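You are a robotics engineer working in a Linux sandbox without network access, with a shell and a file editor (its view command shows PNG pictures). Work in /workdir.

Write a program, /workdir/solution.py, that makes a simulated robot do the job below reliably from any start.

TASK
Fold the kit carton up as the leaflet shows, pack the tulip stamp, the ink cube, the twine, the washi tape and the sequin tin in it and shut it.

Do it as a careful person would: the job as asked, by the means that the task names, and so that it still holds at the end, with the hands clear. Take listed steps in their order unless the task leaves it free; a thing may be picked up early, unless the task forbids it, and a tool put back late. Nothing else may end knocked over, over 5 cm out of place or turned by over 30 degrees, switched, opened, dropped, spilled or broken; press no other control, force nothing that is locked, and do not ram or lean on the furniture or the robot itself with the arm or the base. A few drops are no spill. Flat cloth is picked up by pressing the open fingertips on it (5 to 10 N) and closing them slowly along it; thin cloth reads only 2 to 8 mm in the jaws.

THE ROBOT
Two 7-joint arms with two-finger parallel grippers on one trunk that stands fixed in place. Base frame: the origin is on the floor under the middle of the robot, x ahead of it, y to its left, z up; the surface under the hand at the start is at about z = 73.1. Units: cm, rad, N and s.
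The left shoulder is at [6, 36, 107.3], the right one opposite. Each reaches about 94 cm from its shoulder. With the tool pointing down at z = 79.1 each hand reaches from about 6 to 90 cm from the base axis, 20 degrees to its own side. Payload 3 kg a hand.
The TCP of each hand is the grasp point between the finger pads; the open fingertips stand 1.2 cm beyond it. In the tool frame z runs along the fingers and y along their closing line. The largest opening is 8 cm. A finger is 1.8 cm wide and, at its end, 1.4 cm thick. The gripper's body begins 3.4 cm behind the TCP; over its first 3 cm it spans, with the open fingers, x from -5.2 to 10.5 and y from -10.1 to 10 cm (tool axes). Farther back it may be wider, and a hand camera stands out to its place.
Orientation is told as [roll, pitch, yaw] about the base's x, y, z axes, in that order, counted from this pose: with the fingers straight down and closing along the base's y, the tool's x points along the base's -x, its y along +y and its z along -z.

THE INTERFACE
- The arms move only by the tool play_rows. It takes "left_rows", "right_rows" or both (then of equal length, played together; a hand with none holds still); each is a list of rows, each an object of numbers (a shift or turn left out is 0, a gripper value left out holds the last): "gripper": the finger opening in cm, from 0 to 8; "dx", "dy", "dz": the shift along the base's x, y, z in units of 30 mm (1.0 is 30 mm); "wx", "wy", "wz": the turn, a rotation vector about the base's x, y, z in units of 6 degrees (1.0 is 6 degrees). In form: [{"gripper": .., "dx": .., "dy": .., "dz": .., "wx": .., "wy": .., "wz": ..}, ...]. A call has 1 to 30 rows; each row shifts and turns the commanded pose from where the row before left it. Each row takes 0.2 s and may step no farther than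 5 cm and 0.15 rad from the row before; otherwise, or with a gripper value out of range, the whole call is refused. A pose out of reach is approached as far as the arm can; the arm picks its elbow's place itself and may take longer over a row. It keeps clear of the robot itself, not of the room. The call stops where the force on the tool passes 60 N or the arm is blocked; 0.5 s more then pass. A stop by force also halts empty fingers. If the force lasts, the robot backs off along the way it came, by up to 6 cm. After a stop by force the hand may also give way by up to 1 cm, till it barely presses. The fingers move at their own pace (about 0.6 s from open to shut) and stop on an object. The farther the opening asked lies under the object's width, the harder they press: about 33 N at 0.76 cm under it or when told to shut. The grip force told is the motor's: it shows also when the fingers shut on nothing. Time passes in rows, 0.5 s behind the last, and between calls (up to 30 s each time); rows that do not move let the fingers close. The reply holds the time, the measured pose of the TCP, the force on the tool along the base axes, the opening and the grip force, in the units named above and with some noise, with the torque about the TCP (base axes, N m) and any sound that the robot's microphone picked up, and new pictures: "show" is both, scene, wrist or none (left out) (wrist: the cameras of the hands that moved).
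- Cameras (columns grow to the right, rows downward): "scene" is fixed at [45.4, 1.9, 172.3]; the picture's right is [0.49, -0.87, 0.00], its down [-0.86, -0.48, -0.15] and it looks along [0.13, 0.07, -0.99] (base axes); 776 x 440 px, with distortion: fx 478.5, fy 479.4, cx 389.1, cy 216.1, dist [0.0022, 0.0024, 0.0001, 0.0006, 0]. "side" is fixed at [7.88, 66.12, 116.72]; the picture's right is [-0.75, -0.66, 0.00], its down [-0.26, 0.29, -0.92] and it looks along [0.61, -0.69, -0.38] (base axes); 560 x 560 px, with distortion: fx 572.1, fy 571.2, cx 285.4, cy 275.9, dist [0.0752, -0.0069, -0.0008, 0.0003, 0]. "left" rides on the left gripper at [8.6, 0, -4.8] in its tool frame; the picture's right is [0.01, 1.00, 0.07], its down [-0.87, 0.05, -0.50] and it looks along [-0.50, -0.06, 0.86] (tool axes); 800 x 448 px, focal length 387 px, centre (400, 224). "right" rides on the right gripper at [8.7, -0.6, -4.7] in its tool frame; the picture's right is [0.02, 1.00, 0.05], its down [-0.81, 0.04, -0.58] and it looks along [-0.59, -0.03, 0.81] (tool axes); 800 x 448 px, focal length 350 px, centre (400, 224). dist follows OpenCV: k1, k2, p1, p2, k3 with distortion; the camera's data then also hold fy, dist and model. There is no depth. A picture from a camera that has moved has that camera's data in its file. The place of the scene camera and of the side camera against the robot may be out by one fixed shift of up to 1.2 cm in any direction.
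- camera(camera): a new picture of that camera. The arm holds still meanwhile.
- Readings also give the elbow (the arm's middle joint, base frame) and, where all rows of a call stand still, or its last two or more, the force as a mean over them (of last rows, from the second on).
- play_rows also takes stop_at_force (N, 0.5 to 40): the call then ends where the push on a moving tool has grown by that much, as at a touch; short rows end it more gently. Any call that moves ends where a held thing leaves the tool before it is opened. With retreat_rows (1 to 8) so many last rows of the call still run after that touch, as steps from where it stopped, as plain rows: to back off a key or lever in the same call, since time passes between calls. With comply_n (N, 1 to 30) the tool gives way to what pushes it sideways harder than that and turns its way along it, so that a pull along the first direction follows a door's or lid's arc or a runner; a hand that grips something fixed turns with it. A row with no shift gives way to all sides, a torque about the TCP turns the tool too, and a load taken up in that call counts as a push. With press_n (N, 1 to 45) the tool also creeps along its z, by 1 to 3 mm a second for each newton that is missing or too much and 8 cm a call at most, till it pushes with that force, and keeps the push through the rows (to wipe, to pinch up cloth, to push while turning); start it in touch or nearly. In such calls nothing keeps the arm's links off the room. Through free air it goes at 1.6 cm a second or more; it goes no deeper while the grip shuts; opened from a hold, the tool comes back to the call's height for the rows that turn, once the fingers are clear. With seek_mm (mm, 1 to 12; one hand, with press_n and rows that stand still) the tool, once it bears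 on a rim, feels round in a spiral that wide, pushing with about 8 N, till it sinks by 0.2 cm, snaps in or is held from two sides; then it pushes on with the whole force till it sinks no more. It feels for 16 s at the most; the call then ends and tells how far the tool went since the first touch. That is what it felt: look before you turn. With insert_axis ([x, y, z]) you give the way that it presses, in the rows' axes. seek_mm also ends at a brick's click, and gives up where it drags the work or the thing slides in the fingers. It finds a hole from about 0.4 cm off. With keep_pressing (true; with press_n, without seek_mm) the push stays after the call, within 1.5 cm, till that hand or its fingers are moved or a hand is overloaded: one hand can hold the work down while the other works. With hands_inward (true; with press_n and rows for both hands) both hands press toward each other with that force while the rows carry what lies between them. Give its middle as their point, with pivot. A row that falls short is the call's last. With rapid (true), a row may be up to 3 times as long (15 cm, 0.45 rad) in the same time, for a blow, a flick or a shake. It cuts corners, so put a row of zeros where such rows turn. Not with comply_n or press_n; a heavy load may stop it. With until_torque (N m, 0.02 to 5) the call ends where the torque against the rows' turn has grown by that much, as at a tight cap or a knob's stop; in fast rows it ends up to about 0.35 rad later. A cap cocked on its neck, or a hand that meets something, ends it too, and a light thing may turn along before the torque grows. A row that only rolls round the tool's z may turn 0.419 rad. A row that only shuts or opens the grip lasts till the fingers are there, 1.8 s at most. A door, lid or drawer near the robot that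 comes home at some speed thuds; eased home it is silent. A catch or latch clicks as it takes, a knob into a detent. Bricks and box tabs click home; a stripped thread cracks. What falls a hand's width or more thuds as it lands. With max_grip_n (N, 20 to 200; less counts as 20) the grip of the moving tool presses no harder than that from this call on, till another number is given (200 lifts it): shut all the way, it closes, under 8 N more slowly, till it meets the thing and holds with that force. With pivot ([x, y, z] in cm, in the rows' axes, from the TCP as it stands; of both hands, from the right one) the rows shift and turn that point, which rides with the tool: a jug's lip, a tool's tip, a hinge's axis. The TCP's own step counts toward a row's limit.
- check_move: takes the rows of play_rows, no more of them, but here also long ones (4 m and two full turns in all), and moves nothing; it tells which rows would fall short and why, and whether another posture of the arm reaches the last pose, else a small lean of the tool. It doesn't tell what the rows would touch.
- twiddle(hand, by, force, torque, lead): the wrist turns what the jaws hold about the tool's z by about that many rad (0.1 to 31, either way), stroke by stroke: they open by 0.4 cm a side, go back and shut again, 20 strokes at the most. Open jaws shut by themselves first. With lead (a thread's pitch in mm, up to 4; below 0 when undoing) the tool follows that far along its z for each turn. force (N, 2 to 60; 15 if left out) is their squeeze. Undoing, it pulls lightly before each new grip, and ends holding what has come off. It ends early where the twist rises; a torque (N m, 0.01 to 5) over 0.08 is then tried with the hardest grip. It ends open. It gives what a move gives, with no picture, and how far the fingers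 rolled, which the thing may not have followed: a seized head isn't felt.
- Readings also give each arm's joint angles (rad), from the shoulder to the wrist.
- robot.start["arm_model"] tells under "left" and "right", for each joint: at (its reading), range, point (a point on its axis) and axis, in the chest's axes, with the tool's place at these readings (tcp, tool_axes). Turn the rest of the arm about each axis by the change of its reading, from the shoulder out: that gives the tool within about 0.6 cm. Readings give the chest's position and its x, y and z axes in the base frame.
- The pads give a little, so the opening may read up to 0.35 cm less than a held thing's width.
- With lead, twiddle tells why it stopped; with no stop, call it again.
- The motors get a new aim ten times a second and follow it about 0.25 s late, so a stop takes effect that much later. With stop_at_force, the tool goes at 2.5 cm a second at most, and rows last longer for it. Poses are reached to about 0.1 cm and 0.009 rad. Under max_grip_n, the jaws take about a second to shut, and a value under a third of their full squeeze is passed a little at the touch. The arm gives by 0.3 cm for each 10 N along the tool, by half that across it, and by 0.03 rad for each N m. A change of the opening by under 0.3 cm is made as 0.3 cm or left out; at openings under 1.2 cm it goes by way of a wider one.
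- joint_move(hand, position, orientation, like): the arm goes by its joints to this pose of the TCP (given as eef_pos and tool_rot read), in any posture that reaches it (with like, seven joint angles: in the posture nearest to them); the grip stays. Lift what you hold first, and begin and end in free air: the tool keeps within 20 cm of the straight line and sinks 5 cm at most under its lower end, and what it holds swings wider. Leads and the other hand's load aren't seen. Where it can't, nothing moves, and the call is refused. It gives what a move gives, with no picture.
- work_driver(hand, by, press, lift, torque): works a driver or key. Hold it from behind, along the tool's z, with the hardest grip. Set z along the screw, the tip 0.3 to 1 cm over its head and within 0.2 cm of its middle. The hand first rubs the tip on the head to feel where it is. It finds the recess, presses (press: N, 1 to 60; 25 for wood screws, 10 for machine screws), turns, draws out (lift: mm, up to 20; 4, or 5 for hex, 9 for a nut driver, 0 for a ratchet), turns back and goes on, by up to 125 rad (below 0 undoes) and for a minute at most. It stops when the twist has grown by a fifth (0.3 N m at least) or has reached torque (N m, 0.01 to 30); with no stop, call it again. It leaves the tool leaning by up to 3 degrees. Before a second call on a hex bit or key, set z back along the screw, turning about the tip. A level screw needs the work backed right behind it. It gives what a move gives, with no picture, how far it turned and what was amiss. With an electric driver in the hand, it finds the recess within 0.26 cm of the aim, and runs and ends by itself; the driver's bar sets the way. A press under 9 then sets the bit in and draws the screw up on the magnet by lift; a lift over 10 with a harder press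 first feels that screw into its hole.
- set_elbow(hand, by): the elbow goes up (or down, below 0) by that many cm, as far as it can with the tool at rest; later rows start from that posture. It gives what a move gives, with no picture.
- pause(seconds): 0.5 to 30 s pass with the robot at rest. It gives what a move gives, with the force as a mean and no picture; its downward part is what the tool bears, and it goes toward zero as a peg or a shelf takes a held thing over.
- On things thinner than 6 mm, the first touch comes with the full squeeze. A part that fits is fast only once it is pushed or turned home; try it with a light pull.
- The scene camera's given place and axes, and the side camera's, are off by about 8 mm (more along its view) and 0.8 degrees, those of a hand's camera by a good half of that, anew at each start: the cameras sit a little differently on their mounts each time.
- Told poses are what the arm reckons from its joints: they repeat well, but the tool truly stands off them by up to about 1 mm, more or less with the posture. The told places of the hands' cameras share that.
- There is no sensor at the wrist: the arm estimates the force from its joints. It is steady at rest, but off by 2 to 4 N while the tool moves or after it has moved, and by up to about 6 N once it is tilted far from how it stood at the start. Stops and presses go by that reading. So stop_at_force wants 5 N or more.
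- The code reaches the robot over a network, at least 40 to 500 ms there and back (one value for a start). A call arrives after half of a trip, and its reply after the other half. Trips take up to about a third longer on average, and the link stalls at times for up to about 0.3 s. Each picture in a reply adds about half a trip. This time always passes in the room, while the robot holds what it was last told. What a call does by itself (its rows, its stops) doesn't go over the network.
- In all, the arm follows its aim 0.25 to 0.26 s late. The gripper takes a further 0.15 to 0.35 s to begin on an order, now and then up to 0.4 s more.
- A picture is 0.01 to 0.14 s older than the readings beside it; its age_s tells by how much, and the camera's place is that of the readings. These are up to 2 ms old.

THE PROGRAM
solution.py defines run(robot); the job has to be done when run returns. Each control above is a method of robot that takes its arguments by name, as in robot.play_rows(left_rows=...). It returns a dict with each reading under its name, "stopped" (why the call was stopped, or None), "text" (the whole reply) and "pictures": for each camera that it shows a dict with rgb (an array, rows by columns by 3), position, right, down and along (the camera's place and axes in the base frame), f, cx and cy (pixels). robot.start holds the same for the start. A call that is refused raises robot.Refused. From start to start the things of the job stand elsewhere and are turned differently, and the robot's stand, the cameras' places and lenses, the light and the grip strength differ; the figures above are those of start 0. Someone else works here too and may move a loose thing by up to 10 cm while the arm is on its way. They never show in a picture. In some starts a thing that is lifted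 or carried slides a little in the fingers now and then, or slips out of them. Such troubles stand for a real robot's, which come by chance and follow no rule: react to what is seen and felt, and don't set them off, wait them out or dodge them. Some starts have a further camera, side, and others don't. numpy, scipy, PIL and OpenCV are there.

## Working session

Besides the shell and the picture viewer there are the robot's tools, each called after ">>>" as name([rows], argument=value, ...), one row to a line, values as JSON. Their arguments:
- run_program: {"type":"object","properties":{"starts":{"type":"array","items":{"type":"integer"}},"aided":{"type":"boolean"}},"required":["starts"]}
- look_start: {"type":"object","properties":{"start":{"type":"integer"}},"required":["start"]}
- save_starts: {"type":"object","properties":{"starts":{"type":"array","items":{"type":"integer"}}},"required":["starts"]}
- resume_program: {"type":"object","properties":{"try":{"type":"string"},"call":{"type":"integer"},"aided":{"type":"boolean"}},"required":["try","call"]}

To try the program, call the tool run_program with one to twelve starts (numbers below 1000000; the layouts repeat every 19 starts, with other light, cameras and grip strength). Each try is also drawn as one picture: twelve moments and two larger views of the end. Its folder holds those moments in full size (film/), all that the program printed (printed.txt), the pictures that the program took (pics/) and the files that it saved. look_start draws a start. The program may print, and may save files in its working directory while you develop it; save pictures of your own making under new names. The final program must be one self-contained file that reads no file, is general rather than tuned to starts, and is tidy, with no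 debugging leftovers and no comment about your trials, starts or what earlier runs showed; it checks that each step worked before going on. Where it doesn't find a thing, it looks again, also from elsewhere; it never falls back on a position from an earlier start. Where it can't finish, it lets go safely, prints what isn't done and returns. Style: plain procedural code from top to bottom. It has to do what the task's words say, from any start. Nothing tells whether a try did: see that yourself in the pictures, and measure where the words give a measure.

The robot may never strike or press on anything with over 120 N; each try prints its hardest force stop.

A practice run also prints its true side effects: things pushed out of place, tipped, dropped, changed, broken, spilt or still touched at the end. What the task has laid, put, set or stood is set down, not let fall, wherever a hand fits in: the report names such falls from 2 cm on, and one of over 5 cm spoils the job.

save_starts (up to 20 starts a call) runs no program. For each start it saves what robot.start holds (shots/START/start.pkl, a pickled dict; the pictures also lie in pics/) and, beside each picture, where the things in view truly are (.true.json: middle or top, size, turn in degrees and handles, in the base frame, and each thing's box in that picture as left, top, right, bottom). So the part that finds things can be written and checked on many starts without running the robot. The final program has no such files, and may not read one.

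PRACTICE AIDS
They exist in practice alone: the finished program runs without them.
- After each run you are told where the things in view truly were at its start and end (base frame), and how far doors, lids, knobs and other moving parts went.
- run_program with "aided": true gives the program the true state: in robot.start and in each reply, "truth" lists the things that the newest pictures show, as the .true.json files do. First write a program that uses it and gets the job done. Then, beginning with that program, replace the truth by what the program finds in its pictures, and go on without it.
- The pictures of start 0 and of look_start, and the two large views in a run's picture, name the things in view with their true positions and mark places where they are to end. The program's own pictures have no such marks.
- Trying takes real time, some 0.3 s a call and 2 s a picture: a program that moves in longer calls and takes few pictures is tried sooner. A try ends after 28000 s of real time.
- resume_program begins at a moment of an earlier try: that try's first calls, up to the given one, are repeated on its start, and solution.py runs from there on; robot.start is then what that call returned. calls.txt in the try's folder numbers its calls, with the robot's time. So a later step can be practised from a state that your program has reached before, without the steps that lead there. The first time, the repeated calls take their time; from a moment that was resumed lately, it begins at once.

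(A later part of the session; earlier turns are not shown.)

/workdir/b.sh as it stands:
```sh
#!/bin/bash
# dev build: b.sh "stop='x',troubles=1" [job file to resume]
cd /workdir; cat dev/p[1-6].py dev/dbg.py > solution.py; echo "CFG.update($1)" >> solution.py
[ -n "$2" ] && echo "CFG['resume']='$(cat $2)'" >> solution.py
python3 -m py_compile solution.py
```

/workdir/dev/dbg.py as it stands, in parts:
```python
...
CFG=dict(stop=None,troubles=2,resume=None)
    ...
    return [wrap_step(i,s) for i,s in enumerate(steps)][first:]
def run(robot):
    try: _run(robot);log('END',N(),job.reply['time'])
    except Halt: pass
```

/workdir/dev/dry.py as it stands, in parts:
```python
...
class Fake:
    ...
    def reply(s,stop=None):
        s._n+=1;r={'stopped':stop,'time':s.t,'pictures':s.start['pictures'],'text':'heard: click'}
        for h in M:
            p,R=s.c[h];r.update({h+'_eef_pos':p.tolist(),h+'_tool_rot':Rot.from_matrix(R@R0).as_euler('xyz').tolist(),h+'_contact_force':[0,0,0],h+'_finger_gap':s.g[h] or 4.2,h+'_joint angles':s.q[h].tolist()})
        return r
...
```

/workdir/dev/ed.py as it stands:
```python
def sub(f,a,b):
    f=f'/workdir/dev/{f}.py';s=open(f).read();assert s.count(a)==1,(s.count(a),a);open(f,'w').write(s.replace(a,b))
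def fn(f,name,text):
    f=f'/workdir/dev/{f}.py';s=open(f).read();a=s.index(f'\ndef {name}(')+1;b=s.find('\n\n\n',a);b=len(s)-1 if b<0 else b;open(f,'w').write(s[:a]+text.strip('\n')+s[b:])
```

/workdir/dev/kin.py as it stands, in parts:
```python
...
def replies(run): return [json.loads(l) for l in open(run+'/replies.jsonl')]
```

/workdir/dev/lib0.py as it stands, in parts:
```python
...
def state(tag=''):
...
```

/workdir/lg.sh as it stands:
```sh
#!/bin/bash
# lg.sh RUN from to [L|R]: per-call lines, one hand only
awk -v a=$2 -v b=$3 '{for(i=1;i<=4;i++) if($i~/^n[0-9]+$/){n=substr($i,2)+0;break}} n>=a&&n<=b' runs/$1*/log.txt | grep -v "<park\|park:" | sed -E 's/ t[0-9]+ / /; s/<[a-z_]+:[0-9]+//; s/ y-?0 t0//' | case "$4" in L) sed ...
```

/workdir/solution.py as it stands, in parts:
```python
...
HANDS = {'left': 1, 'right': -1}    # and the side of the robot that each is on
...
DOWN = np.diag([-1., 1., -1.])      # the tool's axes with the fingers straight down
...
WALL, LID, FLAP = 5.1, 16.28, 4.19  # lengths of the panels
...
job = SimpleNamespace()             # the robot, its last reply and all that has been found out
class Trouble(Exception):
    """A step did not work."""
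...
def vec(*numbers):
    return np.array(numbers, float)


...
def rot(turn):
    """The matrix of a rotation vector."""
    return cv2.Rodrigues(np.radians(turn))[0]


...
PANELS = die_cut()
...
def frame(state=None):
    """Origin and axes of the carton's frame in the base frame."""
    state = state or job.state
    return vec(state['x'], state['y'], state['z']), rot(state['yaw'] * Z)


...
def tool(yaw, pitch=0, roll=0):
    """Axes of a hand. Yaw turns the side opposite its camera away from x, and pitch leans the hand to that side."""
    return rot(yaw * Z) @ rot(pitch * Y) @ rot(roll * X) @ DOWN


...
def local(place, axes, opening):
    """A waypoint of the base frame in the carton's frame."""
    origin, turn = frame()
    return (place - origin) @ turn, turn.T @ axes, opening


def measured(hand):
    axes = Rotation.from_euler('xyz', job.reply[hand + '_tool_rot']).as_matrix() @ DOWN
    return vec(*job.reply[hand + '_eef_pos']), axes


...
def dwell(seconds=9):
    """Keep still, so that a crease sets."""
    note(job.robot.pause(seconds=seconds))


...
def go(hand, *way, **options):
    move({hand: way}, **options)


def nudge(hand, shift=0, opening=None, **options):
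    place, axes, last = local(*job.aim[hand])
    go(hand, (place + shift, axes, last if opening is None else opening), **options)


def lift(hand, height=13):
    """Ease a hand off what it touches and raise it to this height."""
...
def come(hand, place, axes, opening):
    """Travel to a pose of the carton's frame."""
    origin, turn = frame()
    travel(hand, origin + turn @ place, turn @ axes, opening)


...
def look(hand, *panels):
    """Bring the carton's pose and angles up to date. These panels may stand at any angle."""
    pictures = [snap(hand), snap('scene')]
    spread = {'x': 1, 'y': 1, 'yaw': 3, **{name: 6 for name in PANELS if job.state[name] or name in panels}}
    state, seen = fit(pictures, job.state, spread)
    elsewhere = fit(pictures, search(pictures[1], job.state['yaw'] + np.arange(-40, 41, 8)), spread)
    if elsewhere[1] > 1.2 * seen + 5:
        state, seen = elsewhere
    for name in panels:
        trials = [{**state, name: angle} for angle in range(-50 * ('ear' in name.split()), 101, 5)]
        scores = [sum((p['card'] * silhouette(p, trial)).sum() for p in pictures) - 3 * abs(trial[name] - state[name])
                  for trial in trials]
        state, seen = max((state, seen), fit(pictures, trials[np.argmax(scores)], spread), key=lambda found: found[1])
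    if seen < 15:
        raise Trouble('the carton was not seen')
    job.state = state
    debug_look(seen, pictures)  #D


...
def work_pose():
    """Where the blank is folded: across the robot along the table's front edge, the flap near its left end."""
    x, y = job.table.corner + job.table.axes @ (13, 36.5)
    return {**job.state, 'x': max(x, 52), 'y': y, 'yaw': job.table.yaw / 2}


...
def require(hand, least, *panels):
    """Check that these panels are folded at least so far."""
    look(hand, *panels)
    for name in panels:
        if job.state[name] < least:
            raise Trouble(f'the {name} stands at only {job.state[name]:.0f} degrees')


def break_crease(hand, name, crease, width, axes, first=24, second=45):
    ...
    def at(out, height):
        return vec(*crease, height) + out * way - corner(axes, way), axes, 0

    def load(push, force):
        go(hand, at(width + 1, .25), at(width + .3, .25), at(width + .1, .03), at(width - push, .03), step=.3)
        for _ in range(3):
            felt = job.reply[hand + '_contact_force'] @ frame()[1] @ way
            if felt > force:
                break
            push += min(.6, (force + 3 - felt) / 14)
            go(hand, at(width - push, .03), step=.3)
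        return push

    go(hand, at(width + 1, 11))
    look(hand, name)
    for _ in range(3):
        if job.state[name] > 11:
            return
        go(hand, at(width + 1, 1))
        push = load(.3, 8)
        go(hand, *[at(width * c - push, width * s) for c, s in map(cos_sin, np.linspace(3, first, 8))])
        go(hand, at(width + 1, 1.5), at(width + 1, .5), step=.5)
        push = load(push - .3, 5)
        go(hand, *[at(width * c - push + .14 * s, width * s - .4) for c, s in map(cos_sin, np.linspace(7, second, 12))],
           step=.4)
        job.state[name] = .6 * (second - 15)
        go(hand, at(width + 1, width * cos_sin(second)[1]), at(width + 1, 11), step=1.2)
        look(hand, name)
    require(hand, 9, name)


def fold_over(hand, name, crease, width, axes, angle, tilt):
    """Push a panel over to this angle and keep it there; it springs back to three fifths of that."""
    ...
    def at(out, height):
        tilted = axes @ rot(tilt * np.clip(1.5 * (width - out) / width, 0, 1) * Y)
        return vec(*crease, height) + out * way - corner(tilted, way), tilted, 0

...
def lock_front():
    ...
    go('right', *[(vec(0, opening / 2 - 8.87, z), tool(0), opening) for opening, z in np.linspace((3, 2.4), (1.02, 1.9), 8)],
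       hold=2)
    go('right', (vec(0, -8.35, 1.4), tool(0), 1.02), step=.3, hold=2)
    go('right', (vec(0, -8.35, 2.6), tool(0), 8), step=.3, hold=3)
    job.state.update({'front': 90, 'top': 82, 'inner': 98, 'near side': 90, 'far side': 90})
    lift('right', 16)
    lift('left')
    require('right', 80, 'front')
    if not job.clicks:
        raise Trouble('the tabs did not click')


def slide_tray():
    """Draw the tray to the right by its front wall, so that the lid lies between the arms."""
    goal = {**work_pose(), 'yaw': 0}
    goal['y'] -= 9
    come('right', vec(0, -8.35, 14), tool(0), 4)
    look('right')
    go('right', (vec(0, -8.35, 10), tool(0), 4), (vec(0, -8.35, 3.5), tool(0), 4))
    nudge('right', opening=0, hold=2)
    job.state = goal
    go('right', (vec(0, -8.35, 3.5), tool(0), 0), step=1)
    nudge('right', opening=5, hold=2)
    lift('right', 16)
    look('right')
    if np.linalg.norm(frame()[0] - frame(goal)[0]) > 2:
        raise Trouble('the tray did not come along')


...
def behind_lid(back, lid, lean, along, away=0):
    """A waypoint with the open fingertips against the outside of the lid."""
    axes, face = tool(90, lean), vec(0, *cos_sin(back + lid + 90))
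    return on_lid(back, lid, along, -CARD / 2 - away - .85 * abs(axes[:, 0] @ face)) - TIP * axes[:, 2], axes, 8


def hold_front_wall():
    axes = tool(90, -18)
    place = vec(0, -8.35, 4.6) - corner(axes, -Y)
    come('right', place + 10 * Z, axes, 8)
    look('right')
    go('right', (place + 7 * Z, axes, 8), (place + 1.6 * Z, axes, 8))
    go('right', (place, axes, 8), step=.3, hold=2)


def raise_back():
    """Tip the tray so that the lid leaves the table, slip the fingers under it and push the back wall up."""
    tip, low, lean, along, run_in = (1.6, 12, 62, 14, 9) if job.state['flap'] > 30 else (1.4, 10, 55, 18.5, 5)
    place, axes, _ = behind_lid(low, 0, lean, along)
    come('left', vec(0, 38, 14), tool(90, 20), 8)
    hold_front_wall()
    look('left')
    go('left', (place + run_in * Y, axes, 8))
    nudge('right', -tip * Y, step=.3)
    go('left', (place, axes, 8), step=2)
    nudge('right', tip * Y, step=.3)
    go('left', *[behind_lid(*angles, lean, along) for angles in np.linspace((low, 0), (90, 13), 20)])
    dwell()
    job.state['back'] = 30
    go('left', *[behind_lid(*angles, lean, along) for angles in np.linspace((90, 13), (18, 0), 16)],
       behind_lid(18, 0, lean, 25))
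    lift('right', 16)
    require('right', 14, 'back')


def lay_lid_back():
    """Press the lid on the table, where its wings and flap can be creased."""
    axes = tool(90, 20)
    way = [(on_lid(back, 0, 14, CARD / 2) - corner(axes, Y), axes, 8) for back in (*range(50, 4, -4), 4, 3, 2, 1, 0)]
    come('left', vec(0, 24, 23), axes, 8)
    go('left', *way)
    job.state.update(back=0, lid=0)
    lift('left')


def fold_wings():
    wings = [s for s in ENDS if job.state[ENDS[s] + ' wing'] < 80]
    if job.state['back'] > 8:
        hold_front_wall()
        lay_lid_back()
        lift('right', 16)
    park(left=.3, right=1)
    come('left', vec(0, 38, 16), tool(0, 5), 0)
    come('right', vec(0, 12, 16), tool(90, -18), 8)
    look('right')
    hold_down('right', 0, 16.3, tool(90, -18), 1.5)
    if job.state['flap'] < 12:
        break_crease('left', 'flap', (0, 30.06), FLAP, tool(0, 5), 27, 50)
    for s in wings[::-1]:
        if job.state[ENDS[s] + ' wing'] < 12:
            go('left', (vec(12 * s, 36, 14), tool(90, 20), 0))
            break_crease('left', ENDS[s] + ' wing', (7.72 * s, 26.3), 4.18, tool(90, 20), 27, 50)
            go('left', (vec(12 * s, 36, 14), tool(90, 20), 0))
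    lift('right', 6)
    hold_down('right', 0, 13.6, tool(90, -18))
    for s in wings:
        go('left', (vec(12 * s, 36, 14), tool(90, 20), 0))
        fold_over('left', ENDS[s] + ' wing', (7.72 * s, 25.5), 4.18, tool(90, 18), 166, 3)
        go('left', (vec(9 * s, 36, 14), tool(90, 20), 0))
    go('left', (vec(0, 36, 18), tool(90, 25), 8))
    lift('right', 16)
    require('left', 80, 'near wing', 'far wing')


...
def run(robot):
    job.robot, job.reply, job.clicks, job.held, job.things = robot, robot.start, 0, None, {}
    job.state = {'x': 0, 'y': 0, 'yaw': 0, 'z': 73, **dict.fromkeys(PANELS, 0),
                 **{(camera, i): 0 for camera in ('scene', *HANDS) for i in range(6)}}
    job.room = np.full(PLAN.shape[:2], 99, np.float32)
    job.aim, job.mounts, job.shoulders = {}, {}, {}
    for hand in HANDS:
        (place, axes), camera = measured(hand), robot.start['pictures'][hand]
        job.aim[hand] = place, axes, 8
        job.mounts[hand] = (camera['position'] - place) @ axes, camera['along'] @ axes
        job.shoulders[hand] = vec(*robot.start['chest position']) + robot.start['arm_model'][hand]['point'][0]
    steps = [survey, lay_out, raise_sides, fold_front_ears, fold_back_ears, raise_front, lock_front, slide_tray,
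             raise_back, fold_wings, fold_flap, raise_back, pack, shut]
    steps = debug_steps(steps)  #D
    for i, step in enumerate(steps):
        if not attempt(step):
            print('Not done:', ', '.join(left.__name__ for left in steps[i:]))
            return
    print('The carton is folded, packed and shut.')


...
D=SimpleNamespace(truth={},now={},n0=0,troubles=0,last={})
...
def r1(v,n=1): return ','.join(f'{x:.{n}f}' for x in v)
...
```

View /workdir/v/o.png

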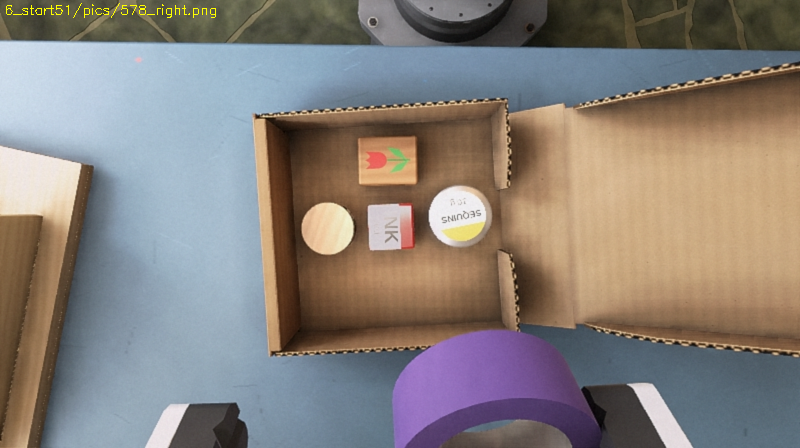

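```bash
cd /workdir && ./lg.sh 046_start51 527 547 R | cut -c1-170; grep -o "wash\[[^]]*\]t[0-9]*" runs/046_start51/log.txt | tr '\n' ' '; cat runs/046_start51/printed.txt | tail -5 | cut -c1-300
```

```text
  n527 travel:484 R[25.50,-17.39,13.74] F[1,-0,3] g7.94 C[0.0,-0.1,0.2]
found n528 washi tape right yaw0 lean0 wash:0.92/0.22
  n529 travel:484 R[25.36,-17.60,5.79] F[1,1,2] g6.76 C[0.0,-0.1,0.2]
  n530 pick_up:671 R[25.33,-17.60,1.74] F[2,0,3] g6.76 C[0.0,-0.1,0.2]
  n531 pick_up:672 R[25.33,-17.60,1.74] F[2,0,3] g4.22 C[0.0,-0.1,0.2]
  n532 lift:461 R[25.29,-17.58,12.93] F[1,1,2] g4.22 C[0.0,-0.1,0.2] wash[80.9,-32.4,12.1]t0
  n533 travel:484 R[10.17,4.02,12.95] F[1,-0,3] g4.22 C[0.0,-0.1,0.2] wash[65.7,-10.8,12.1]t0
  n534 travel:484 R[5.15,0.04,9.12] F[1,-1,3] g4.22 C[0.0,-0.1,0.2] wash[60.7,-14.8,8.3]t0
  n535 set_down:682 R[5.16,0.05,2.87] F[0,0,2] g4.22 C[0.0,-0.1,0.2] wash[60.7,-14.8,2.1]t0
  n536 set_down:683 R[5.22,0.02,2.09] F[1,-0,4] g4.22 C[0.1,-0.1,0.2] wash[60.8,-14.8,1.3]t0 STOP:row 10 (right hand): the force on the tool changed by as much as was ask
  n537 set_down:690 R[5.20,0.02,2.22] F[1,-0,2] g5.21 C[0.1,-0.1,0.2] wash[60.8,-14.3,1.5]t3
  n538 lift:461 R[5.17,0.03,12.99] F[1,1,3] g5.21 C[0.1,-0.1,0.2] wash[60.7,-14.3,12.3]t3
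  n539 lift:461 R[5.14,0.05,22.01] F[1,0,2] g5.21 C[0.1,-0.1,0.2] wash[60.7,-14.3,21.3]t3
  n540 travel:484 R[4.46,1.02,25.14] F[-0,1,5] g8.02 C[0.1,-0.1,0.2] wash[59.6,-11.9,24.5]t30
found n541 all right yaw0 lean0 ink :0.81/0.13 tuli:0.89/0.12 twin:0.77/0.04 sequ:0.95/0.09
  n543 travel:484 R[-15.55,-37.14,32.79] F[0,1,3] g8.02 C[0.1,-0.1,0.2]
  n546 travel:484 R[15.15,0.08,32.59] F[1,-0,3] g8.02 C[0.1,-0.1,0.2] wash[70.6,-12.9,31.8]t10
wash[80.9,-32.4,12.1]t0 wash[65.7,-10.8,12.1]t0 wash[60.7,-14.8,8.3]t0 wash[60.7,-14.8,2.1]t0 wash[60.8,-14.8,1.3]t0 wash[60.8,-14.3,1.5]t3 wash[60.7,-14.3,12.3]t3 wash[60.7,-14.3,21.3]t3 wash[59.6,-11.9,24.5]t30 wash[40.1,-50.1,32.1]t3 wash[70.6,-12.9,31.8]t10 wash[40.0,-50.1,32.0]t1 wash[50.5,-16.8,31.8]t10 wash[40.0,-50.1,32.0]t1 wash[73.2,-24.0,0.9]t0 wash[73.2,-24.0,12.1]t0 wash[65.6,-10.9,12.2]t0 wash[60.7,-14.9,8.3]t0 wash[60.7,-14.8,2.1]t0 wash[60.7,-14.9,1.3]t0 wash[60.7,-15.4,1.2]t0 wash[60.7,-14.7,1.2]t0 wash[60.8,-15.1,1.2]t0 pack: not all things are in the carton
The carton is folded, packed and shut.
```

```bash
cd /workdir && python3 - <<'E'
import json,glob,numpy as np
for d in sorted(glob.glob('runs/046*')):
    R=[json.loads(l) for l in open(d+'/replies.jsonl')]
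    for r in R:
        if r['n'] in(536,537,538) and '51' in d: print(r['text'][-420:].replace('\n',' | '))
E
grep -h -A2 "set_down:683" runs/046*/log.txt | sed -E 's/ F\[[^]]*\]//g; s/STOP.*//; s/ C\[[^]]*\] y-?[0-9]+ t[0-9]+//; s/<[a-z_]+:[0-9]+//; s/ [LR]\[[^]]*,3[0-9.]+\] g[0-9.]+//' | grep -v "^--"; grep -h "heard" runs/046_start51/log.txt | sed -E 's/ L\[.*heard/ heard/'
```

```text
ngles: [0.356, 0.661, 0.012, 2.039, -0.019, 0.438, 0.382] | right_elbow: [30.19, -26.9, 127.22] | right joints allow a turn about the tool's z of: [2.269, -4.712] | chest position: [0.01, 0.0, 107.3] | chest axes: [[1.0, 0.0, 0.0], [0.0, 1.0, 0.0], [0.0, 0.0, 1.0]] | stopped in row 10 (right hand): the force on the tool changed by as much as was asked; the commanded pose now lies on the row's line, as far along as the tool got
ht_contact_force: [1.5, -0.2, 2.3] | right_mean force: [1.46, -0.32, 2.3] | right_moment: [-0.07, 0.25, -0.05] | right_finger_gap: 5.21 | right_grasp_force: 0.0 | right_joint angles: [0.356, 0.658, 0.012, 2.04, -0.019, 0.44, 0.38] | right_elbow: [30.18, -26.89, 127.3] | right joints allow a turn about the tool's z of: [2.269, -4.712] | chest position: [0.01, 0.0, 107.3] | chest axes: [[1.0, 0.0, 0.0], [0.0, 1.0, 0.0], [0.0, 0.0, 1.0]]
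ght_tool_rot: [0.002, -0.004, 0.002] | right_contact_force: [1.0, 0.7, 3.1] | right_moment: [0.18, 0.09, 0.09] | right_finger_gap: 5.21 | right_grasp_force: 0.0 | right_joint angles: [0.353, 0.415, 0.019, 2.089, -0.012, 0.634, 0.379] | right_elbow: [25.0, -28.9, 132.9] | right joints allow a turn about the tool's z of: [2.269, -4.712] | chest position: [0.0, 0.0, 107.3] | chest axes: [[1.0, 0.0, 0.0], [0.0, 1.0, 0.0], [0.0, 0.0, 1.0]]
  n50 t142 set_down:683 R[22.20,-14.03,1.80] g3.72 twin[77.0,-18.5,1.1]t0 
  n51 t144 set_down:690 R[22.11,-14.09,1.91] g4.75
  n52 t146 lift:461 R[22.09,-14.05,12.96] g4.75
  n463 t1184 set_down:683 L[-0.08,-0.01,2.07] g3.38 ink [55.5,-14.9,1.3]t0 
  n464 t1185 set_down:690 L[-0.08,0.01,2.24] g4.37
  n465 t1187 lift:461 L[-0.12,0.02,13.02] g4.37
  n477 t1224 set_down:683 L[22.03,18.78,1.81] g5.21 bac=33 tuli[77.6,3.9,1.1]t0 
  n478 t1225 set_down:690 L[21.91,18.86,1.91] g6.19
  n479 t1228 lift:461 L[21.92,18.81,12.99] g6.19
  n491 t1264 set_down:683 L[-5.09,-0.12,1.98] g4.41 tuli[50.6,-15.0,1.4]t0 
  n492 t1266 set_down:690 L[-5.14,-0.05,2.10] g5.4
  n493 t1268 lift:461 L[-5.13,-0.01,13.05] g5.4
  n506 t1309 set_down:683 R[0.01,5.00,2.10] g4.56 sequ[55.5,-9.7,1.3]t0 
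  n507 t1310 set_down:690 R[-0.06,4.95,2.19] g5.55 sequ[54.9,-9.7,1.4]t1
  n508 t1312 lift:461 R[-0.07,4.96,12.94] g5.55
  n521 t1352 set_down:683 R[-0.05,-4.92,2.07] g3.76 twin[55.4,-19.7,1.4]t0 
  n522 t1353 set_down:690 R[-0.08,-4.92,2.21] g4.75
  n523 t1355 lift:461 R[-0.11,-4.98,13.02] g4.75
  n536 t1392 set_down:683 R[5.22,0.02,2.09] g4.22 wash[60.8,-14.8,1.3]t0 
  n537 t1394 set_down:690 R[5.20,0.02,2.22] g5.21 wash[60.8,-14.3,1.5]t3
  n538 t1396 lift:461 R[5.17,0.03,12.99] g5.21 wash[60.7,-14.3,12.3]t3
  n573 t1529 set_down:683 R[4.98,-0.08,2.10] g4.33 wash[60.7,-14.9,1.3]t0 
  n574 t1531 set_down:690 R[4.96,-0.05,2.24] g5.36
  n575 t1533 lift:461 R[4.96,-0.11,12.99] g5.36
  n50 t151 set_down:683 L[7.65,40.47,1.78] g3.91 twin[75.3,38.1,1.2]t3 
  n51 t153 set_down:690 L[7.66,40.48,1.86] g4.9
  n52 t156 lift:461 L[7.65,40.46,12.99] g4.9
  n63 t190 set_down:683 L[13.59,39.39,1.39] g4.31 sequ[81.1,35.5,0.9]t0 
  n64 t192 set_down:690 L[13.53,39.37,1.49] g5.3
  n65 t194 lift:461 L[13.46,39.34,12.91] g5.3
  n246 t671 lock_front:1060 heard: click, click
  n560 t1483 travel:484<view:512 heard: thud
```

```bash
cd /workdir/dev && export OMP_NUM_THREADS=1 OPENBLAS_NUM_THREADS=1 && python3 - <<'E'
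from ed import *
sub('p5',"go(hand, at(width + 1, .25), at(width + .3, .25), at(width + .1, .03), at(width - push, .03), step=.3)","go(hand, at(width + .3, .5), at(width + .2, .03), at(width - push, .03), step=.3)")
sub('p5',"push = load(.3, 8)","push = load(.45, 8)")
sub('p5',"push = load(push - .3, 5)","push = load(max(.4, push - .3), 5)")
sub('p5',"at(width + 1, 1.5), at(width + 1, .5), step=.5)","at(width + 1, 1.5), at(width + 1, .6), step=.5)")
fn('p5','slide_tray','''
def hold_tray():
    """Grip the front wall with the right hand, and draw the tray to where its lid lies between the arms."""
    goal = work_pose()
    come('right', vec(0, -8.35, 14), tool(0), 4)
    look('right', 'back')
    go('right', (vec(0, -8.35, 10), tool(0), 4), (vec(0, -8.35, 3.5), tool(0), 4))
    nudge('right', opening=0, hold=4, max_grip_n=25)
    if not .3 < job.reply['right_finger_gap'] < 1.6:
        raise Trouble('the front wall was not gripped')
    job.state.update(x=goal['x'], y=goal['y'] - 9, yaw=0)
    tip_tray(0)


def tip_tray(angle):
    go('right', (-8.83 * Y + rot(angle * X) @ vec(0, .48, 3.5), tool(0, 0, angle), 0), step=1, turn=2)


def free_tray():
    nudge('right', opening=5, hold=3, max_grip_n=200)
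    lift('right', 16)
''')
fn('p5','hold_front_wall','@@')
sub('p5','@@\n\n\n','')
fn('p5','raise_back','''
def raise_back():
    """Tip the tray so that the lid leaves the table, slip the fingers under it and push the back wall up."""
    lean, along = (62, 14) if job.state['flap'] > 30 else (55, 18.5)
    place, axes, _ = behind_lid(11, 0, lean, along)
    hold_tray()
    come('left', vec(0, 39, 18), tool(90, 20), 8)
    go('left', (vec(0, 39, place[2]), axes, 8))
    tip_tray(14)
    go('left', (place, axes, 8), step=2)
    tip_tray(0)
    go('left', *[behind_lid(*angles, lean, along) for angles in np.linspace((11, 0), (90, 13), 20)])
    dwell()
    job.state['back'] = 35
    go('left', *[behind_lid(*angles, lean, along) for angles in np.linspace((90, 13), (18, 0), 16)],
       behind_lid(18, 0, lean, 25))
    free_tray()
    require('right', 18, 'back')
''')
sub('p5',"    job.state.update(back=0, lid=0)\n","    job.state['back'] = 3\n")
sub('p5',"""    if job.state['back'] > 8:
        hold_front_wall()
        lay_lid_back()
        lift('right', 16)
""","""    if job.state['back'] > 15:
        hold_tray()
        lay_lid_back()
        free_tray()
""")
sub('p5',"""    hold_front_wall()
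    fold_over('left', 'flap', (0, 30.06), FLAP, tool(0, 5), 95, 0)
    go('left', (vec(0, 36, 16), tool(0), 8))
    lift('right', 16)
""","""    hold_tray()
    fold_over('left', 'flap', (0, 30.06), FLAP, tool(0, 5), 95, 0)
    go('left', (vec(0, 36, 16), tool(0), 8))
    free_tray()
    look('left', 'back')
""")
sub('p5',"""    if not job.clicks:
        raise Trouble('the tabs did not click')
""","""    if not job.clicks:
        raise Trouble('the tabs did not click')
    job.locked = ['near side', 'far side', 'near front ear', 'far front ear', 'front', 'top', 'inner']
""")
sub('p3',"""    spread = {'x': 1, 'y': 1, 'yaw': 3, **{name: 6 for name in PANELS if job.state[name] or name in panels}}
""","""    loose = [name for name in PANELS if name in panels or job.state[name] and name not in job.locked]
    spread = {'x': 1, 'y': 1, 'yaw': 3, **dict.fromkeys(loose, 6)}
""")
sub('p6',"job.robot, job.reply, job.clicks, job.held, job.things = robot, robot.start, 0, None, {}","job.robot, job.reply, job.clicks, job.held, job.things, job.locked = robot, robot.start, 0, None, {}, []")
sub('p6',"""lock_front, slide_tray,
""","""lock_front,
""")
E
cd .. && ./lg.sh 046_start57 406 428 | grep -v "travel\|lift" | cut -c1-170; grep -n "^53[3-7] " runs/046_start51/calls.txt
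cat > x.sh <<'E'
#!/bin/bash
# x.sh experiment.py jobfile : runs x() with the job's saved state
./b.sh "" $2; cat $1 >> solution.py; cat >> solution.py <<'F'
_ds=debug_steps
def debug_steps(steps):
    _ds(steps);job.aim={h:(*measured(h),job.reply[h+'_finger_gap'] if job.reply[h+'_grasp_force']<5 else 0) for h in HANDS};x();raise Halt
F
python3 -m py_compile solution.py
E
chmod +x x.sh; cat > dev/x1.py <<'E'
def x():
    h='right';o,A=frame()
    def st(t): w=D.truth['washi tape'];print(t,r1(local(*measured(h),0)[0],2),job.reply['right_finger_gap'],'tape',r1((w['centre']-o)@A,2),w['tilt'],w['yaw'])
    p=local(*job.aim[h])[0]
    def regrip():
        w=(D.truth['washi tape']['centre']-o)@A
        go(h,(vec(*w[:2],p[2]+.1),DOWN,5.6),step=.5);nudge(h,opening=0,hold=5,max_grip_n=25);go(h,(p+1.5*Z,DOWN,0));dwell(10);go(h,(p+.05*Z,DOWN,0),step=.3);st('regrip')
    for k in range(3):
        nudge(h,.15*Z,5.25,hold=3,max_grip_n=200);st('open')
        nudge(h,1*Z,step=.5);st('up1')
        nudge(h,-1.5*Z,step=.3);st('down')
        nudge(h,1.5*Z,step=.5);st('up1')
        regrip()
E
./x.sh dev/x1.py runs/046_start51/job12_453.b64
```

```text
STEP 10 fold_flap n406 at 52.58,-4.40,-0.44,73.09
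look n410 hold_front_wall seen237 err[-0.03,-0.03] y-0.2 ffe=94/90 top=77/83 bac=0/5 fw=92/96
  n411 hold_front_wall:1106 L[0.09,38.30,13.96] F[-0,-2,1] g0.0 R[-0.01,-9.55,7.11] F[-0,-1,1] g8.0 C[0.0,0.0,0.2]
  n412 hold_front_wall:1107 L[0.06,38.30,13.97] F[-0,-2,0] g0.0 R[0.10,-9.48,6.36] F[-4,-0,22] g8.0 C[0.0,0.0,0.2]
  n413 fold_over:923 L[-0.02,36.74,12.26] F[2,-0,-1] g0.0 R[0.16,-9.47,6.36] F[-3,0,22] g8.0 C[0.1,0.0,0.2]
look n415 fold_over seen138 err[-0.03,-0.33] y-0.5 top=77/83 bac=0/5 nw=88/98 fw=86/96 fla=33/24
  n416 fold_over:925 L[0.02,36.76,2.49] F[-2,-1,-0] g0.0 R[0.11,-9.17,6.36] F[-2,0,21] g8.0 C[0.0,0.3,0.2]
  n417 fold_over:926 L[0.08,31.31,4.60] F[1,4,0] g0.0 R[0.18,-9.27,6.37] F[-2,-2,21] g8.0 C[0.0,0.1,0.2] fla=101
  n418 fold_over:926 L[0.08,31.31,4.59] F[1,4,0] g0.0 R[0.18,-9.27,6.37] F[-2,-2,22] g8.0 C[0.0,0.1,0.2]
  n419 dwell:406 L[0.07,31.30,4.59] F[1,4,0] g0.0 R[0.18,-9.29,6.37] F[-2,-2,21] g8.0 C[0.0,0.1,0.2]
  n420 fold_over:929 L[0.03,33.04,12.21] F[-0,-2,-2] g0.0 R[0.18,-9.28,6.36] F[-2,-2,22] g8.0 C[0.0,0.1,0.2] fla=59
  n421 fold_flap:1178 L[0.01,36.06,16.01] F[1,-3,0] g8.0 R[0.19,-9.27,6.36] F[-3,-2,22] g8.0 C[0.0,0.1,0.2]
look n424 require seen175 err[0.01,-0.13] y-0.7 nfe=85/90 top=77/83 bac=0/5 nw=85/98 fw=88/96 fla=99/59
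STEP 11 raise_back n428 at 52.70,-4.83,-0.69,73.09
533:533 1387.4 s play_rows
534:534 1389.8 s play_rows
535:535 1392.5 s play_rows
536:536 1393.9 s play_rows
537:537 1396.2 s play_rows
```

>>> resume_program(try="046_start51", call=535, aided=true)

```text
start 51: the program crashed; ended at 1393 s after 0 calls; force stops 0; side effects: kit tape is still touched; kit box roll is still touched; picture: runs/047_start51/film.png
truly, at the start (base frame, cm): kit carton middle [57.2, -1.3, 73.4], turned -9.0 degrees; tulip stamp middle [81.4, 0.3, 74.3], turned 153.0 degrees; kit carton inside top [57.3, -1.1, 73.6], turned -9.0 degrees; ink cube middle [78.8, 13.1, 74.2], turned -39.0 degrees; twine middle [71.6, -18.4, 74.3], turned -81.0 degrees; washi tape middle [80.9, -32.5, 74.1], turned 16.0 degrees; sequin tin middle [77.4, -5.0, 74.2], turned -159.0 degrees; kit carton right lid wing middle [70.2, 19.3, 73.4], turned to 0.0 degrees (shut 90.0, open 0.0); kit carton lid middle [60.6, 20.4, 73.4], turned to 0.0 degrees (shut 90.0, open 0.0); kit carton lid flap middle [62.1, 30.5, 73.4], turned to 0.0 degrees (shut 90.0, open 0.0); kit carton back wall middle [58.9, 9.8, 73.4], turned to -0.0 degrees (shut 90.0, open 0.0); kit carton right back ear middle [69.5, 8.2, 73.4], turned to 0.0 degrees (shut 90.0, open 0.0); kit carton left lid wing middle [51.0, 22.2, 73.4], turned to 0.0 degrees (shut 90.0, open 0.0); kit carton left back ear middle [48.4, 11.4, 73.4], turned to 0.0 degrees (shut 90.0, open 0.0); kit carton right side middle [67.8, -2.9, 73.4], turned to -0.0 degrees (shut 90.0, open 0.0); kit carton inner wall middle [54.7, -18.0, 73.4], turned to 0.0 degrees (shut 90.0, open 0.0)
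truly, at the end (base frame, cm): kit carton middle [55.6, -14.9, 73.4], turned 0.0 degrees; tulip stamp middle [50.6, -14.9, 74.6], turned 178.0 degrees; kit carton inside top [55.6, -14.7, 73.6], turned 0.0 degrees; ink cube middle [55.6, -14.9, 74.5], turned 0.0 degrees; twine middle [55.5, -19.7, 74.6], turned -21.0 degrees; washi tape middle [60.8, -14.8, 74.5], turned 16.0 degrees; sequin tin middle [55.1, -9.6, 74.5], turned -82.0 degrees; kit carton right side middle [63.8, -14.8, 76.0], turned to 89.2 degrees (shut 90.0, open 0.0); kit carton right back ear middle [60.9, -6.5, 76.0], turned to 90.7 degrees (shut 90.0, open 0.0); kit carton right front ear middle [60.9, -23.2, 76.0], turned to 89.6 degrees (shut 90.0, open 0.0); kit carton inner wall middle [55.6, -22.8, 76.1], turned to 92.5 degrees (shut 90.0, open 0.0); kit carton front wall middle [55.6, -23.5, 76.0], turned to 89.4 degrees (shut 90.0, open 0.0); kit carton wall top middle [55.6, -23.2, 78.6], turned to 86.7 degrees (shut 90.0, open 0.0); kit carton back wall middle [55.5, -4.1, 74.8], turned to 33.2 degrees (shut 90.0, open 0.0); kit carton left side middle [47.4, -14.9, 76.0], turned to 90.0 degrees (shut 90.0, open 0.0); kit carton left back ear middle [50.3, -6.6, 76.0], turned to 89.5 degrees (shut 90.0, open 0.0)
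truly, parts that move: kit carton right lid wing turns from 90 (shut) to 0 (open) degrees: 0 at the start, 0 to 162.5 on the way, 96.4 at the end; kit carton lid turns from 90 (shut) to 0 (open) degrees: 0 at the start, -2.8 to 11.9 on the way, -1.1 at the end; kit carton lid flap turns from 90 (shut) to 0 (open) degrees: 0 at the start, 0 to 102.2 on the way, 59.7 at the end; kit carton back wall turns from 90 (shut) to 0 (open) degrees: -0 at the start, -0.1 to 40.6 on the way, 33.2 at the end; kit carton right back ear turns from 90 (shut) to 0 (open) degrees: 0 at the start, -39 to 154.4 on the way, 90.7 at the end; kit carton left lid wing turns from 90 (shut) to 0 (open) degrees: 0 at the start, 0 to 165.5 on the way, 99 at the end; kit carton left back ear turns from 90 (shut) to 0 (open) degrees: 0 at the start, -63.3 to 151.4 on the way, 89.5 at the end; kit carton right side turns from 90 (shut) to 0 (open) degrees: -0 at the start, -0 to 149.4 on the way, 89.2 at the end
Traceback (most recent call last):
  File "solution.py", line 1341, in run
    try: _run(robot);log('END',N(),job.reply['time'])
         ~~~~^^^^^^^
  File "solution.py", line 1264, in run
    (place, axes), camera = measured(hand), robot.start['pictures'][hand]
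                                            ~~~~~~~~~~~~~~~~~~~~~~~^^^^^^
KeyError: 'left'
```

```bash
cd /workdir && python3 - <<'E'
s=open('dev/dbg.py').read()
s=s.replace("""def run(robot):
""","""def run(robot):
    if CFG['resume']:
        for h in HANDS: robot.start['pictures'].setdefault(h,{'position':Z,'along':Z})
        robot.start.setdefault('arm_model',{h:{'point':[Z]} for h in HANDS})
""")
open('dev/dbg.py','w').write(s)
E
./x.sh dev/x1.py runs/046_start51/job12_453.b64
```

```text
(no output)
```

>>> resume_program(try="046_start51", call=535, aided=true)

```text
start 51: the program ran to its end; ended at 1466 s after 27 calls; force stops 0; side effects: kit tape is still touched; picture: runs/048_start51/film.png
truly, at the start (base frame, cm): kit carton middle [57.2, -1.3, 73.4], turned -9.0 degrees; tulip stamp middle [81.4, 0.3, 74.3], turned 153.0 degrees; kit carton inside top [57.3, -1.1, 73.6], turned -9.0 degrees; ink cube middle [78.8, 13.1, 74.2], turned -39.0 degrees; twine middle [71.6, -18.4, 74.3], turned -81.0 degrees; washi tape middle [80.9, -32.5, 74.1], turned 16.0 degrees; sequin tin middle [77.4, -5.0, 74.2], turned -159.0 degrees; kit carton right lid wing middle [70.2, 19.3, 73.4], turned to 0.0 degrees (shut 90.0, open 0.0); kit carton lid middle [60.6, 20.4, 73.4], turned to 0.0 degrees (shut 90.0, open 0.0); kit carton lid flap middle [62.1, 30.5, 73.4], turned to 0.0 degrees (shut 90.0, open 0.0); kit carton back wall middle [58.9, 9.8, 73.4], turned to -0.0 degrees (shut 90.0, open 0.0); kit carton right back ear middle [69.5, 8.2, 73.4], turned to 0.0 degrees (shut 90.0, open 0.0); kit carton left lid wing middle [51.0, 22.2, 73.4], turned to 0.0 degrees (shut 90.0, open 0.0); kit carton left back ear middle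 [48.4, 11.4, 73.4], turned to 0.0 degrees (shut 90.0, open 0.0); kit carton right side middle [67.8, -2.9, 73.4], turned to -0.0 degrees (shut 90.0, open 0.0); kit carton inner wall middle [54.7, -18.0, 73.4], turned to 0.0 degrees (shut 90.0, open 0.0)
truly, at the end (base frame, cm): kit carton middle [55.6, -14.9, 73.4], turned 0.0 degrees; tulip stamp middle [50.7, -14.9, 74.6], turned 178.0 degrees; kit carton inside top [55.6, -14.7, 73.6], turned 0.0 degrees; ink cube middle [55.6, -14.9, 74.5], turned 0.0 degrees; twine middle [55.5, -19.7, 74.6], turned -21.0 degrees; washi tape middle [60.7, -14.8, 74.5], turned 15.0 degrees; sequin tin middle [55.1, -9.7, 74.5], turned -82.0 degrees; kit carton right side middle [63.8, -14.8, 76.0], turned to 89.2 degrees (shut 90.0, open 0.0); kit carton right back ear middle [60.9, -6.6, 76.0], turned to 90.7 degrees (shut 90.0, open 0.0); kit carton inner wall middle [55.7, -22.8, 76.1], turned to 92.3 degrees (shut 90.0, open 0.0); kit carton front wall middle [55.7, -23.6, 76.0], turned to 89.4 degrees (shut 90.0, open 0.0); kit carton wall top middle [55.7, -23.2, 78.6], turned to 86.9 degrees (shut 90.0, open 0.0); kit carton back wall middle [55.6, -4.1, 74.8], turned to 33.2 degrees (shut 90.0, open 0.0); kit carton left side middle [47.5, -14.9, 76.0], turned to 90.0 degrees (shut 90.0, open 0.0); kit carton left back ear middle [50.3, -6.6, 76.0], turned to 89.5 degrees (shut 90.0, open 0.0); kit carton right lid wing middle [63.0, 4.2, 82.4], turned to 96.4 degrees (shut 90.0, open 0.0)
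truly, parts that move: kit carton right lid wing turns from 90 (shut) to 0 (open) degrees: 0 at the start, 0 to 96.4 on the way, 96.4 at the end; kit carton lid turns from 90 (shut) to 0 (open) degrees: 0 at the start, 0 to 0 on the way, 0 at the end; kit carton lid flap turns from 90 (shut) to 0 (open) degrees: 0 at the start, 0 to 0 on the way, 0 at the end; kit carton back wall turns from 90 (shut) to 0 (open) degrees: -0 at the start, -0 to 33.2 on the way, 33.2 at the end; kit carton right back ear turns from 90 (shut) to 0 (open) degrees: 0 at the start, 0 to 90.7 on the way, 90.7 at the end; kit carton left lid wing turns from 90 (shut) to 0 (open) degrees: 0 at the start, 0 to 0 on the way, 0 at the end; kit carton left back ear turns from 90 (shut) to 0 (open) degrees: 0 at the start, 0 to 89.5 on the way, 89.5 at the end; kit carton right side turns from 90 (shut) to 0 (open) degrees: -0 at the start, -0 to 89.2 on the way, 89.2 at the end
open 5.23,0.01,2.21 5.21 tape 5.33,0.53,1.46 3 16.0
up1 5.21,0.01,3.19 5.21 tape 5.33,0.53,2.46 3 16.0
down 5.26,0.04,2.07 5.21 tape 5.33,0.53,1.36 4 16.0
up1 5.16,0.03,3.19 5.21 tape 5.23,0.53,2.46 3 16.0
regrip 5.18,0.05,2.11 4.26 tape 5.23,0.03,1.36 3 16.0
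open 5.18,0.03,2.27 5.24 tape 5.23,0.53,1.56 3 16.0
up1 5.21,0.04,3.32 5.24 tape 5.23,0.53,2.56 3 16.0
down 5.25,0.08,2.07 5.24 tape 5.33,0.63,1.36 4 16.0
up1 5.17,0.04,3.31 5.24 tape 5.23,0.53,2.56 3 16.0
regrip 5.16,0.04,2.15 4.22 tape 5.23,0.03,1.36 2 16.0
open 5.15,0.05,2.25 5.21 tape 5.23,0.53,1.46 2 15.0
up1 5.17,0.06,3.26 5.21 tape 5.23,0.53,2.46 2 15.0
down 5.24,0.06,2.07 5.24 tape 5.23,0.63,1.26 3 15.0
up1 5.17,0.04,3.22 5.21 tape 5.23,0.53,2.46 2 15.0
regrip 5.19,0.00,2.12 4.22 tape 5.23,0.03,1.26 2 15.0
```

```bash
cd /workdir && cat > dev/x1.py <<'E'
def x():
    h='right';o,A=frame()
    def st(t): w=D.truth['washi tape'];print(t,r1(local(*measured(h),0)[0],2),job.reply['right_finger_gap'],job.reply['right_contact_force'],'tape',r1((w['centre']-o)@A,2),w['tilt'],w['yaw'],'C',D.truth['kit carton']['centre'])
    p=local(*job.aim[h])[0]
    def regrip():
        w=(D.truth['washi tape']['centre']-o)@A
        go(h,(vec(*w[:2],p[2]+.1),DOWN,5.6),step=.5);nudge(h,opening=0,hold=5,max_grip_n=25);go(h,(p+1.5*Z,DOWN,0));dwell(10);go(h,(p+.05*Z,DOWN,0),step=.3);st('regrip')
    for k in range(3):
        nudge(h,-.3*Z,step=.15);st('press')
        nudge(h,-.05*Z,5.4,hold=3,max_grip_n=200);st('open')
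        nudge(h,1.3*Z,step=.5,show='wrist');st('up1')
        regrip()
E
./x.sh dev/x1.py runs/046_start51/job12_453.b64
```

```text
(no output)
```

>>> resume_program(try="046_start51", call=535, aided=true)

```text
start 51: the program ran to its end; ended at 1461 s after 24 calls; force stops 0; side effects: kit tape is still touched; picture: runs/049_start51/film.png
truly, at the start (base frame, cm): kit carton middle [57.2, -1.3, 73.4], turned -9.0 degrees; tulip stamp middle [81.4, 0.3, 74.3], turned 153.0 degrees; kit carton inside top [57.3, -1.1, 73.6], turned -9.0 degrees; ink cube middle [78.8, 13.1, 74.2], turned -39.0 degrees; twine middle [71.6, -18.4, 74.3], turned -81.0 degrees; washi tape middle [80.9, -32.5, 74.1], turned 16.0 degrees; sequin tin middle [77.4, -5.0, 74.2], turned -159.0 degrees; kit carton right lid wing middle [70.2, 19.3, 73.4], turned to 0.0 degrees (shut 90.0, open 0.0); kit carton lid middle [60.6, 20.4, 73.4], turned to 0.0 degrees (shut 90.0, open 0.0); kit carton lid flap middle [62.1, 30.5, 73.4], turned to 0.0 degrees (shut 90.0, open 0.0); kit carton back wall middle [58.9, 9.8, 73.4], turned to -0.0 degrees (shut 90.0, open 0.0); kit carton right back ear middle [69.5, 8.2, 73.4], turned to 0.0 degrees (shut 90.0, open 0.0); kit carton left lid wing middle [51.0, 22.2, 73.4], turned to 0.0 degrees (shut 90.0, open 0.0); kit carton left back ear middle [48.4, 11.4, 73.4], turned to 0.0 degrees (shut 90.0, open 0.0); kit carton right side middle [67.8, -2.9, 73.4], turned to -0.0 degrees (shut 90.0, open 0.0); kit carton inner wall middle [54.7, -18.0, 73.4], turned to 0.0 degrees (shut 90.0, open 0.0)
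truly, at the end (base frame, cm): kit carton middle [55.8, -14.8, 73.4], turned 0.0 degrees; tulip stamp middle [50.8, -14.8, 74.6], turned 178.0 degrees; kit carton inside top [55.8, -14.6, 73.6], turned 0.0 degrees; ink cube middle [55.8, -14.8, 74.5], turned -1.0 degrees; twine middle [55.6, -19.6, 74.6], turned -21.0 degrees; washi tape middle [60.7, -14.8, 74.5], turned 15.0 degrees; sequin tin middle [55.2, -9.6, 74.5], turned -82.0 degrees; kit carton right side middle [63.9, -14.8, 76.0], turned to 89.2 degrees (shut 90.0, open 0.0); kit carton right back ear middle [61.1, -6.5, 76.0], turned to 90.7 degrees (shut 90.0, open 0.0); kit carton inner wall middle [55.8, -22.7, 76.1], turned to 92.4 degrees (shut 90.0, open 0.0); kit carton front wall middle [55.8, -23.5, 76.0], turned to 89.4 degrees (shut 90.0, open 0.0); kit carton wall top middle [55.8, -23.1, 78.6], turned to 86.8 degrees (shut 90.0, open 0.0); kit carton back wall middle [55.7, -4.0, 74.8], turned to 33.2 degrees (shut 90.0, open 0.0); kit carton left side middle [47.6, -14.8, 76.0], turned to 90.0 degrees (shut 90.0, open 0.0); kit carton left back ear middle [50.4, -6.4, 76.0], turned to 89.5 degrees (shut 90.0, open 0.0); kit carton right lid wing middle [63.2, 4.3, 82.4], turned to 96.4 degrees (shut 90.0, open 0.0)
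truly, parts that move: kit carton right lid wing turns from 90 (shut) to 0 (open) degrees: 0 at the start, 0 to 96.4 on the way, 96.4 at the end; kit carton lid turns from 90 (shut) to 0 (open) degrees: 0 at the start, 0 to 0 on the way, 0 at the end; kit carton lid flap turns from 90 (shut) to 0 (open) degrees: 0 at the start, 0 to 0 on the way, 0 at the end; kit carton back wall turns from 90 (shut) to 0 (open) degrees: -0 at the start, -0 to 33.2 on the way, 33.2 at the end; kit carton right back ear turns from 90 (shut) to 0 (open) degrees: 0 at the start, 0 to 90.7 on the way, 90.7 at the end; kit carton left lid wing turns from 90 (shut) to 0 (open) degrees: 0 at the start, 0 to 0 on the way, 0 at the end; kit carton left back ear turns from 90 (shut) to 0 (open) degrees: 0 at the start, 0 to 89.5 on the way, 89.5 at the end; kit carton right side turns from 90 (shut) to 0 (open) degrees: -0 at the start, -0 to 89.2 on the way, 89.2 at the end
press 5.25,0.03,2.09 4.22 [0.9, -0.2, 8.0] tape 5.33,0.03,1.26 0 16.0 C [55.6, -14.9, 73.4]
open 5.28,0.06,2.07 5.43 [2.4, -0.4, 8.9] tape 5.33,0.53,1.46 8 16.0 C [55.6, -14.8, 73.4]
up1 5.20,0.00,3.05 5.4 [1.6, 0.3, 1.0] tape 5.23,0.63,2.26 3 16.0 C [55.6, -14.8, 73.4]
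regrip 5.17,0.01,2.14 4.22 [0.7, 0.4, 1.5] tape 5.23,0.03,1.36 3 16.0 C [55.6, -14.8, 73.4]
press 5.27,0.05,2.07 4.22 [1.1, -2.0, 9.0] tape 5.33,0.03,1.26 3 16.0 C [55.7, -14.8, 73.4]
open 5.27,0.06,2.06 5.43 [1.2, -0.1, 8.3] tape 5.33,0.53,1.56 10 16.0 C [55.7, -14.8, 73.4]
up1 5.19,-0.03,3.08 5.43 [0.1, -0.4, 2.6] tape 5.23,0.63,2.26 2 16.0 C [55.7, -14.8, 73.4]
regrip 5.21,-0.01,2.11 4.22 [1.5, 0.2, 1.4] tape 5.23,0.03,1.26 2 16.0 C [55.7, -14.8, 73.4]
press 5.31,0.03,2.10 4.22 [1.4, -0.5, 6.1] tape 5.33,0.03,1.26 2 16.0 C [55.8, -14.8, 73.4]
open 5.31,0.03,2.08 5.43 [0.8, 0.2, 8.7] tape 5.33,0.53,1.56 10 15.0 C [55.8, -14.8, 73.4]
up1 5.20,-0.02,3.03 5.43 [1.0, -0.7, 1.6] tape 5.23,0.63,2.16 1 15.0 C [55.7, -14.8, 73.4]
regrip 5.20,0.00,2.08 4.22 [1.7, -1.1, 2.8] tape 5.23,0.03,1.26 1 15.0 C [55.8, -14.8, 73.4]
```

```bash
cd /workdir && cat > dev/x1.py <<'E'
def x():
    h='right';o,A=frame()
    def st(t): w=D.truth['washi tape'];print(t,r1(local(*measured(h),0)[0],2),job.reply['right_finger_gap'],job.reply['right_contact_force'],'tape',r1((w['centre']-o)@A,2),w['tilt'],w['yaw'],'C',D.truth['kit carton']['centre'][:2])
    p=local(*job.aim[h])[0]
    def at(x,y,z,g=5.4,yaw=0): return p+vec(x,y,z),tool(yaw),g
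    go(h,at(0,0,.15),hold=3,max_grip_n=200);st('open')
    go(h,at(0,0,-1.1),step=.2,hold=2,show='wrist');st('floor')
    go(h,at(0,0,1),step=.5,show='wrist');st('up')
    go(h,at(0,0,-.6),step=.2,hold=2);go(h,at(0,0,-.6,6.5),hold=2);st('wide')
    go(h,at(0,0,1),step=.5);st('up')
    go(h,at(0,0,-.4),step=.2,hold=2);go(h,at(0,0,-.4,5.4,20),at(0,0,-.4,5.4,-20),at(0,0,-.4),hold=2);st('twist')
    go(h,at(0,0,1),step=.5);st('up')
    go(h,at(0,0,-.4),step=.2,hold=2);dwell(10);st('dwell')
    go(h,at(0,0,1),step=.5);st('up')
E
./x.sh dev/x1.py runs/046_start51/job12_453.b64
```

```text
(no output)
```

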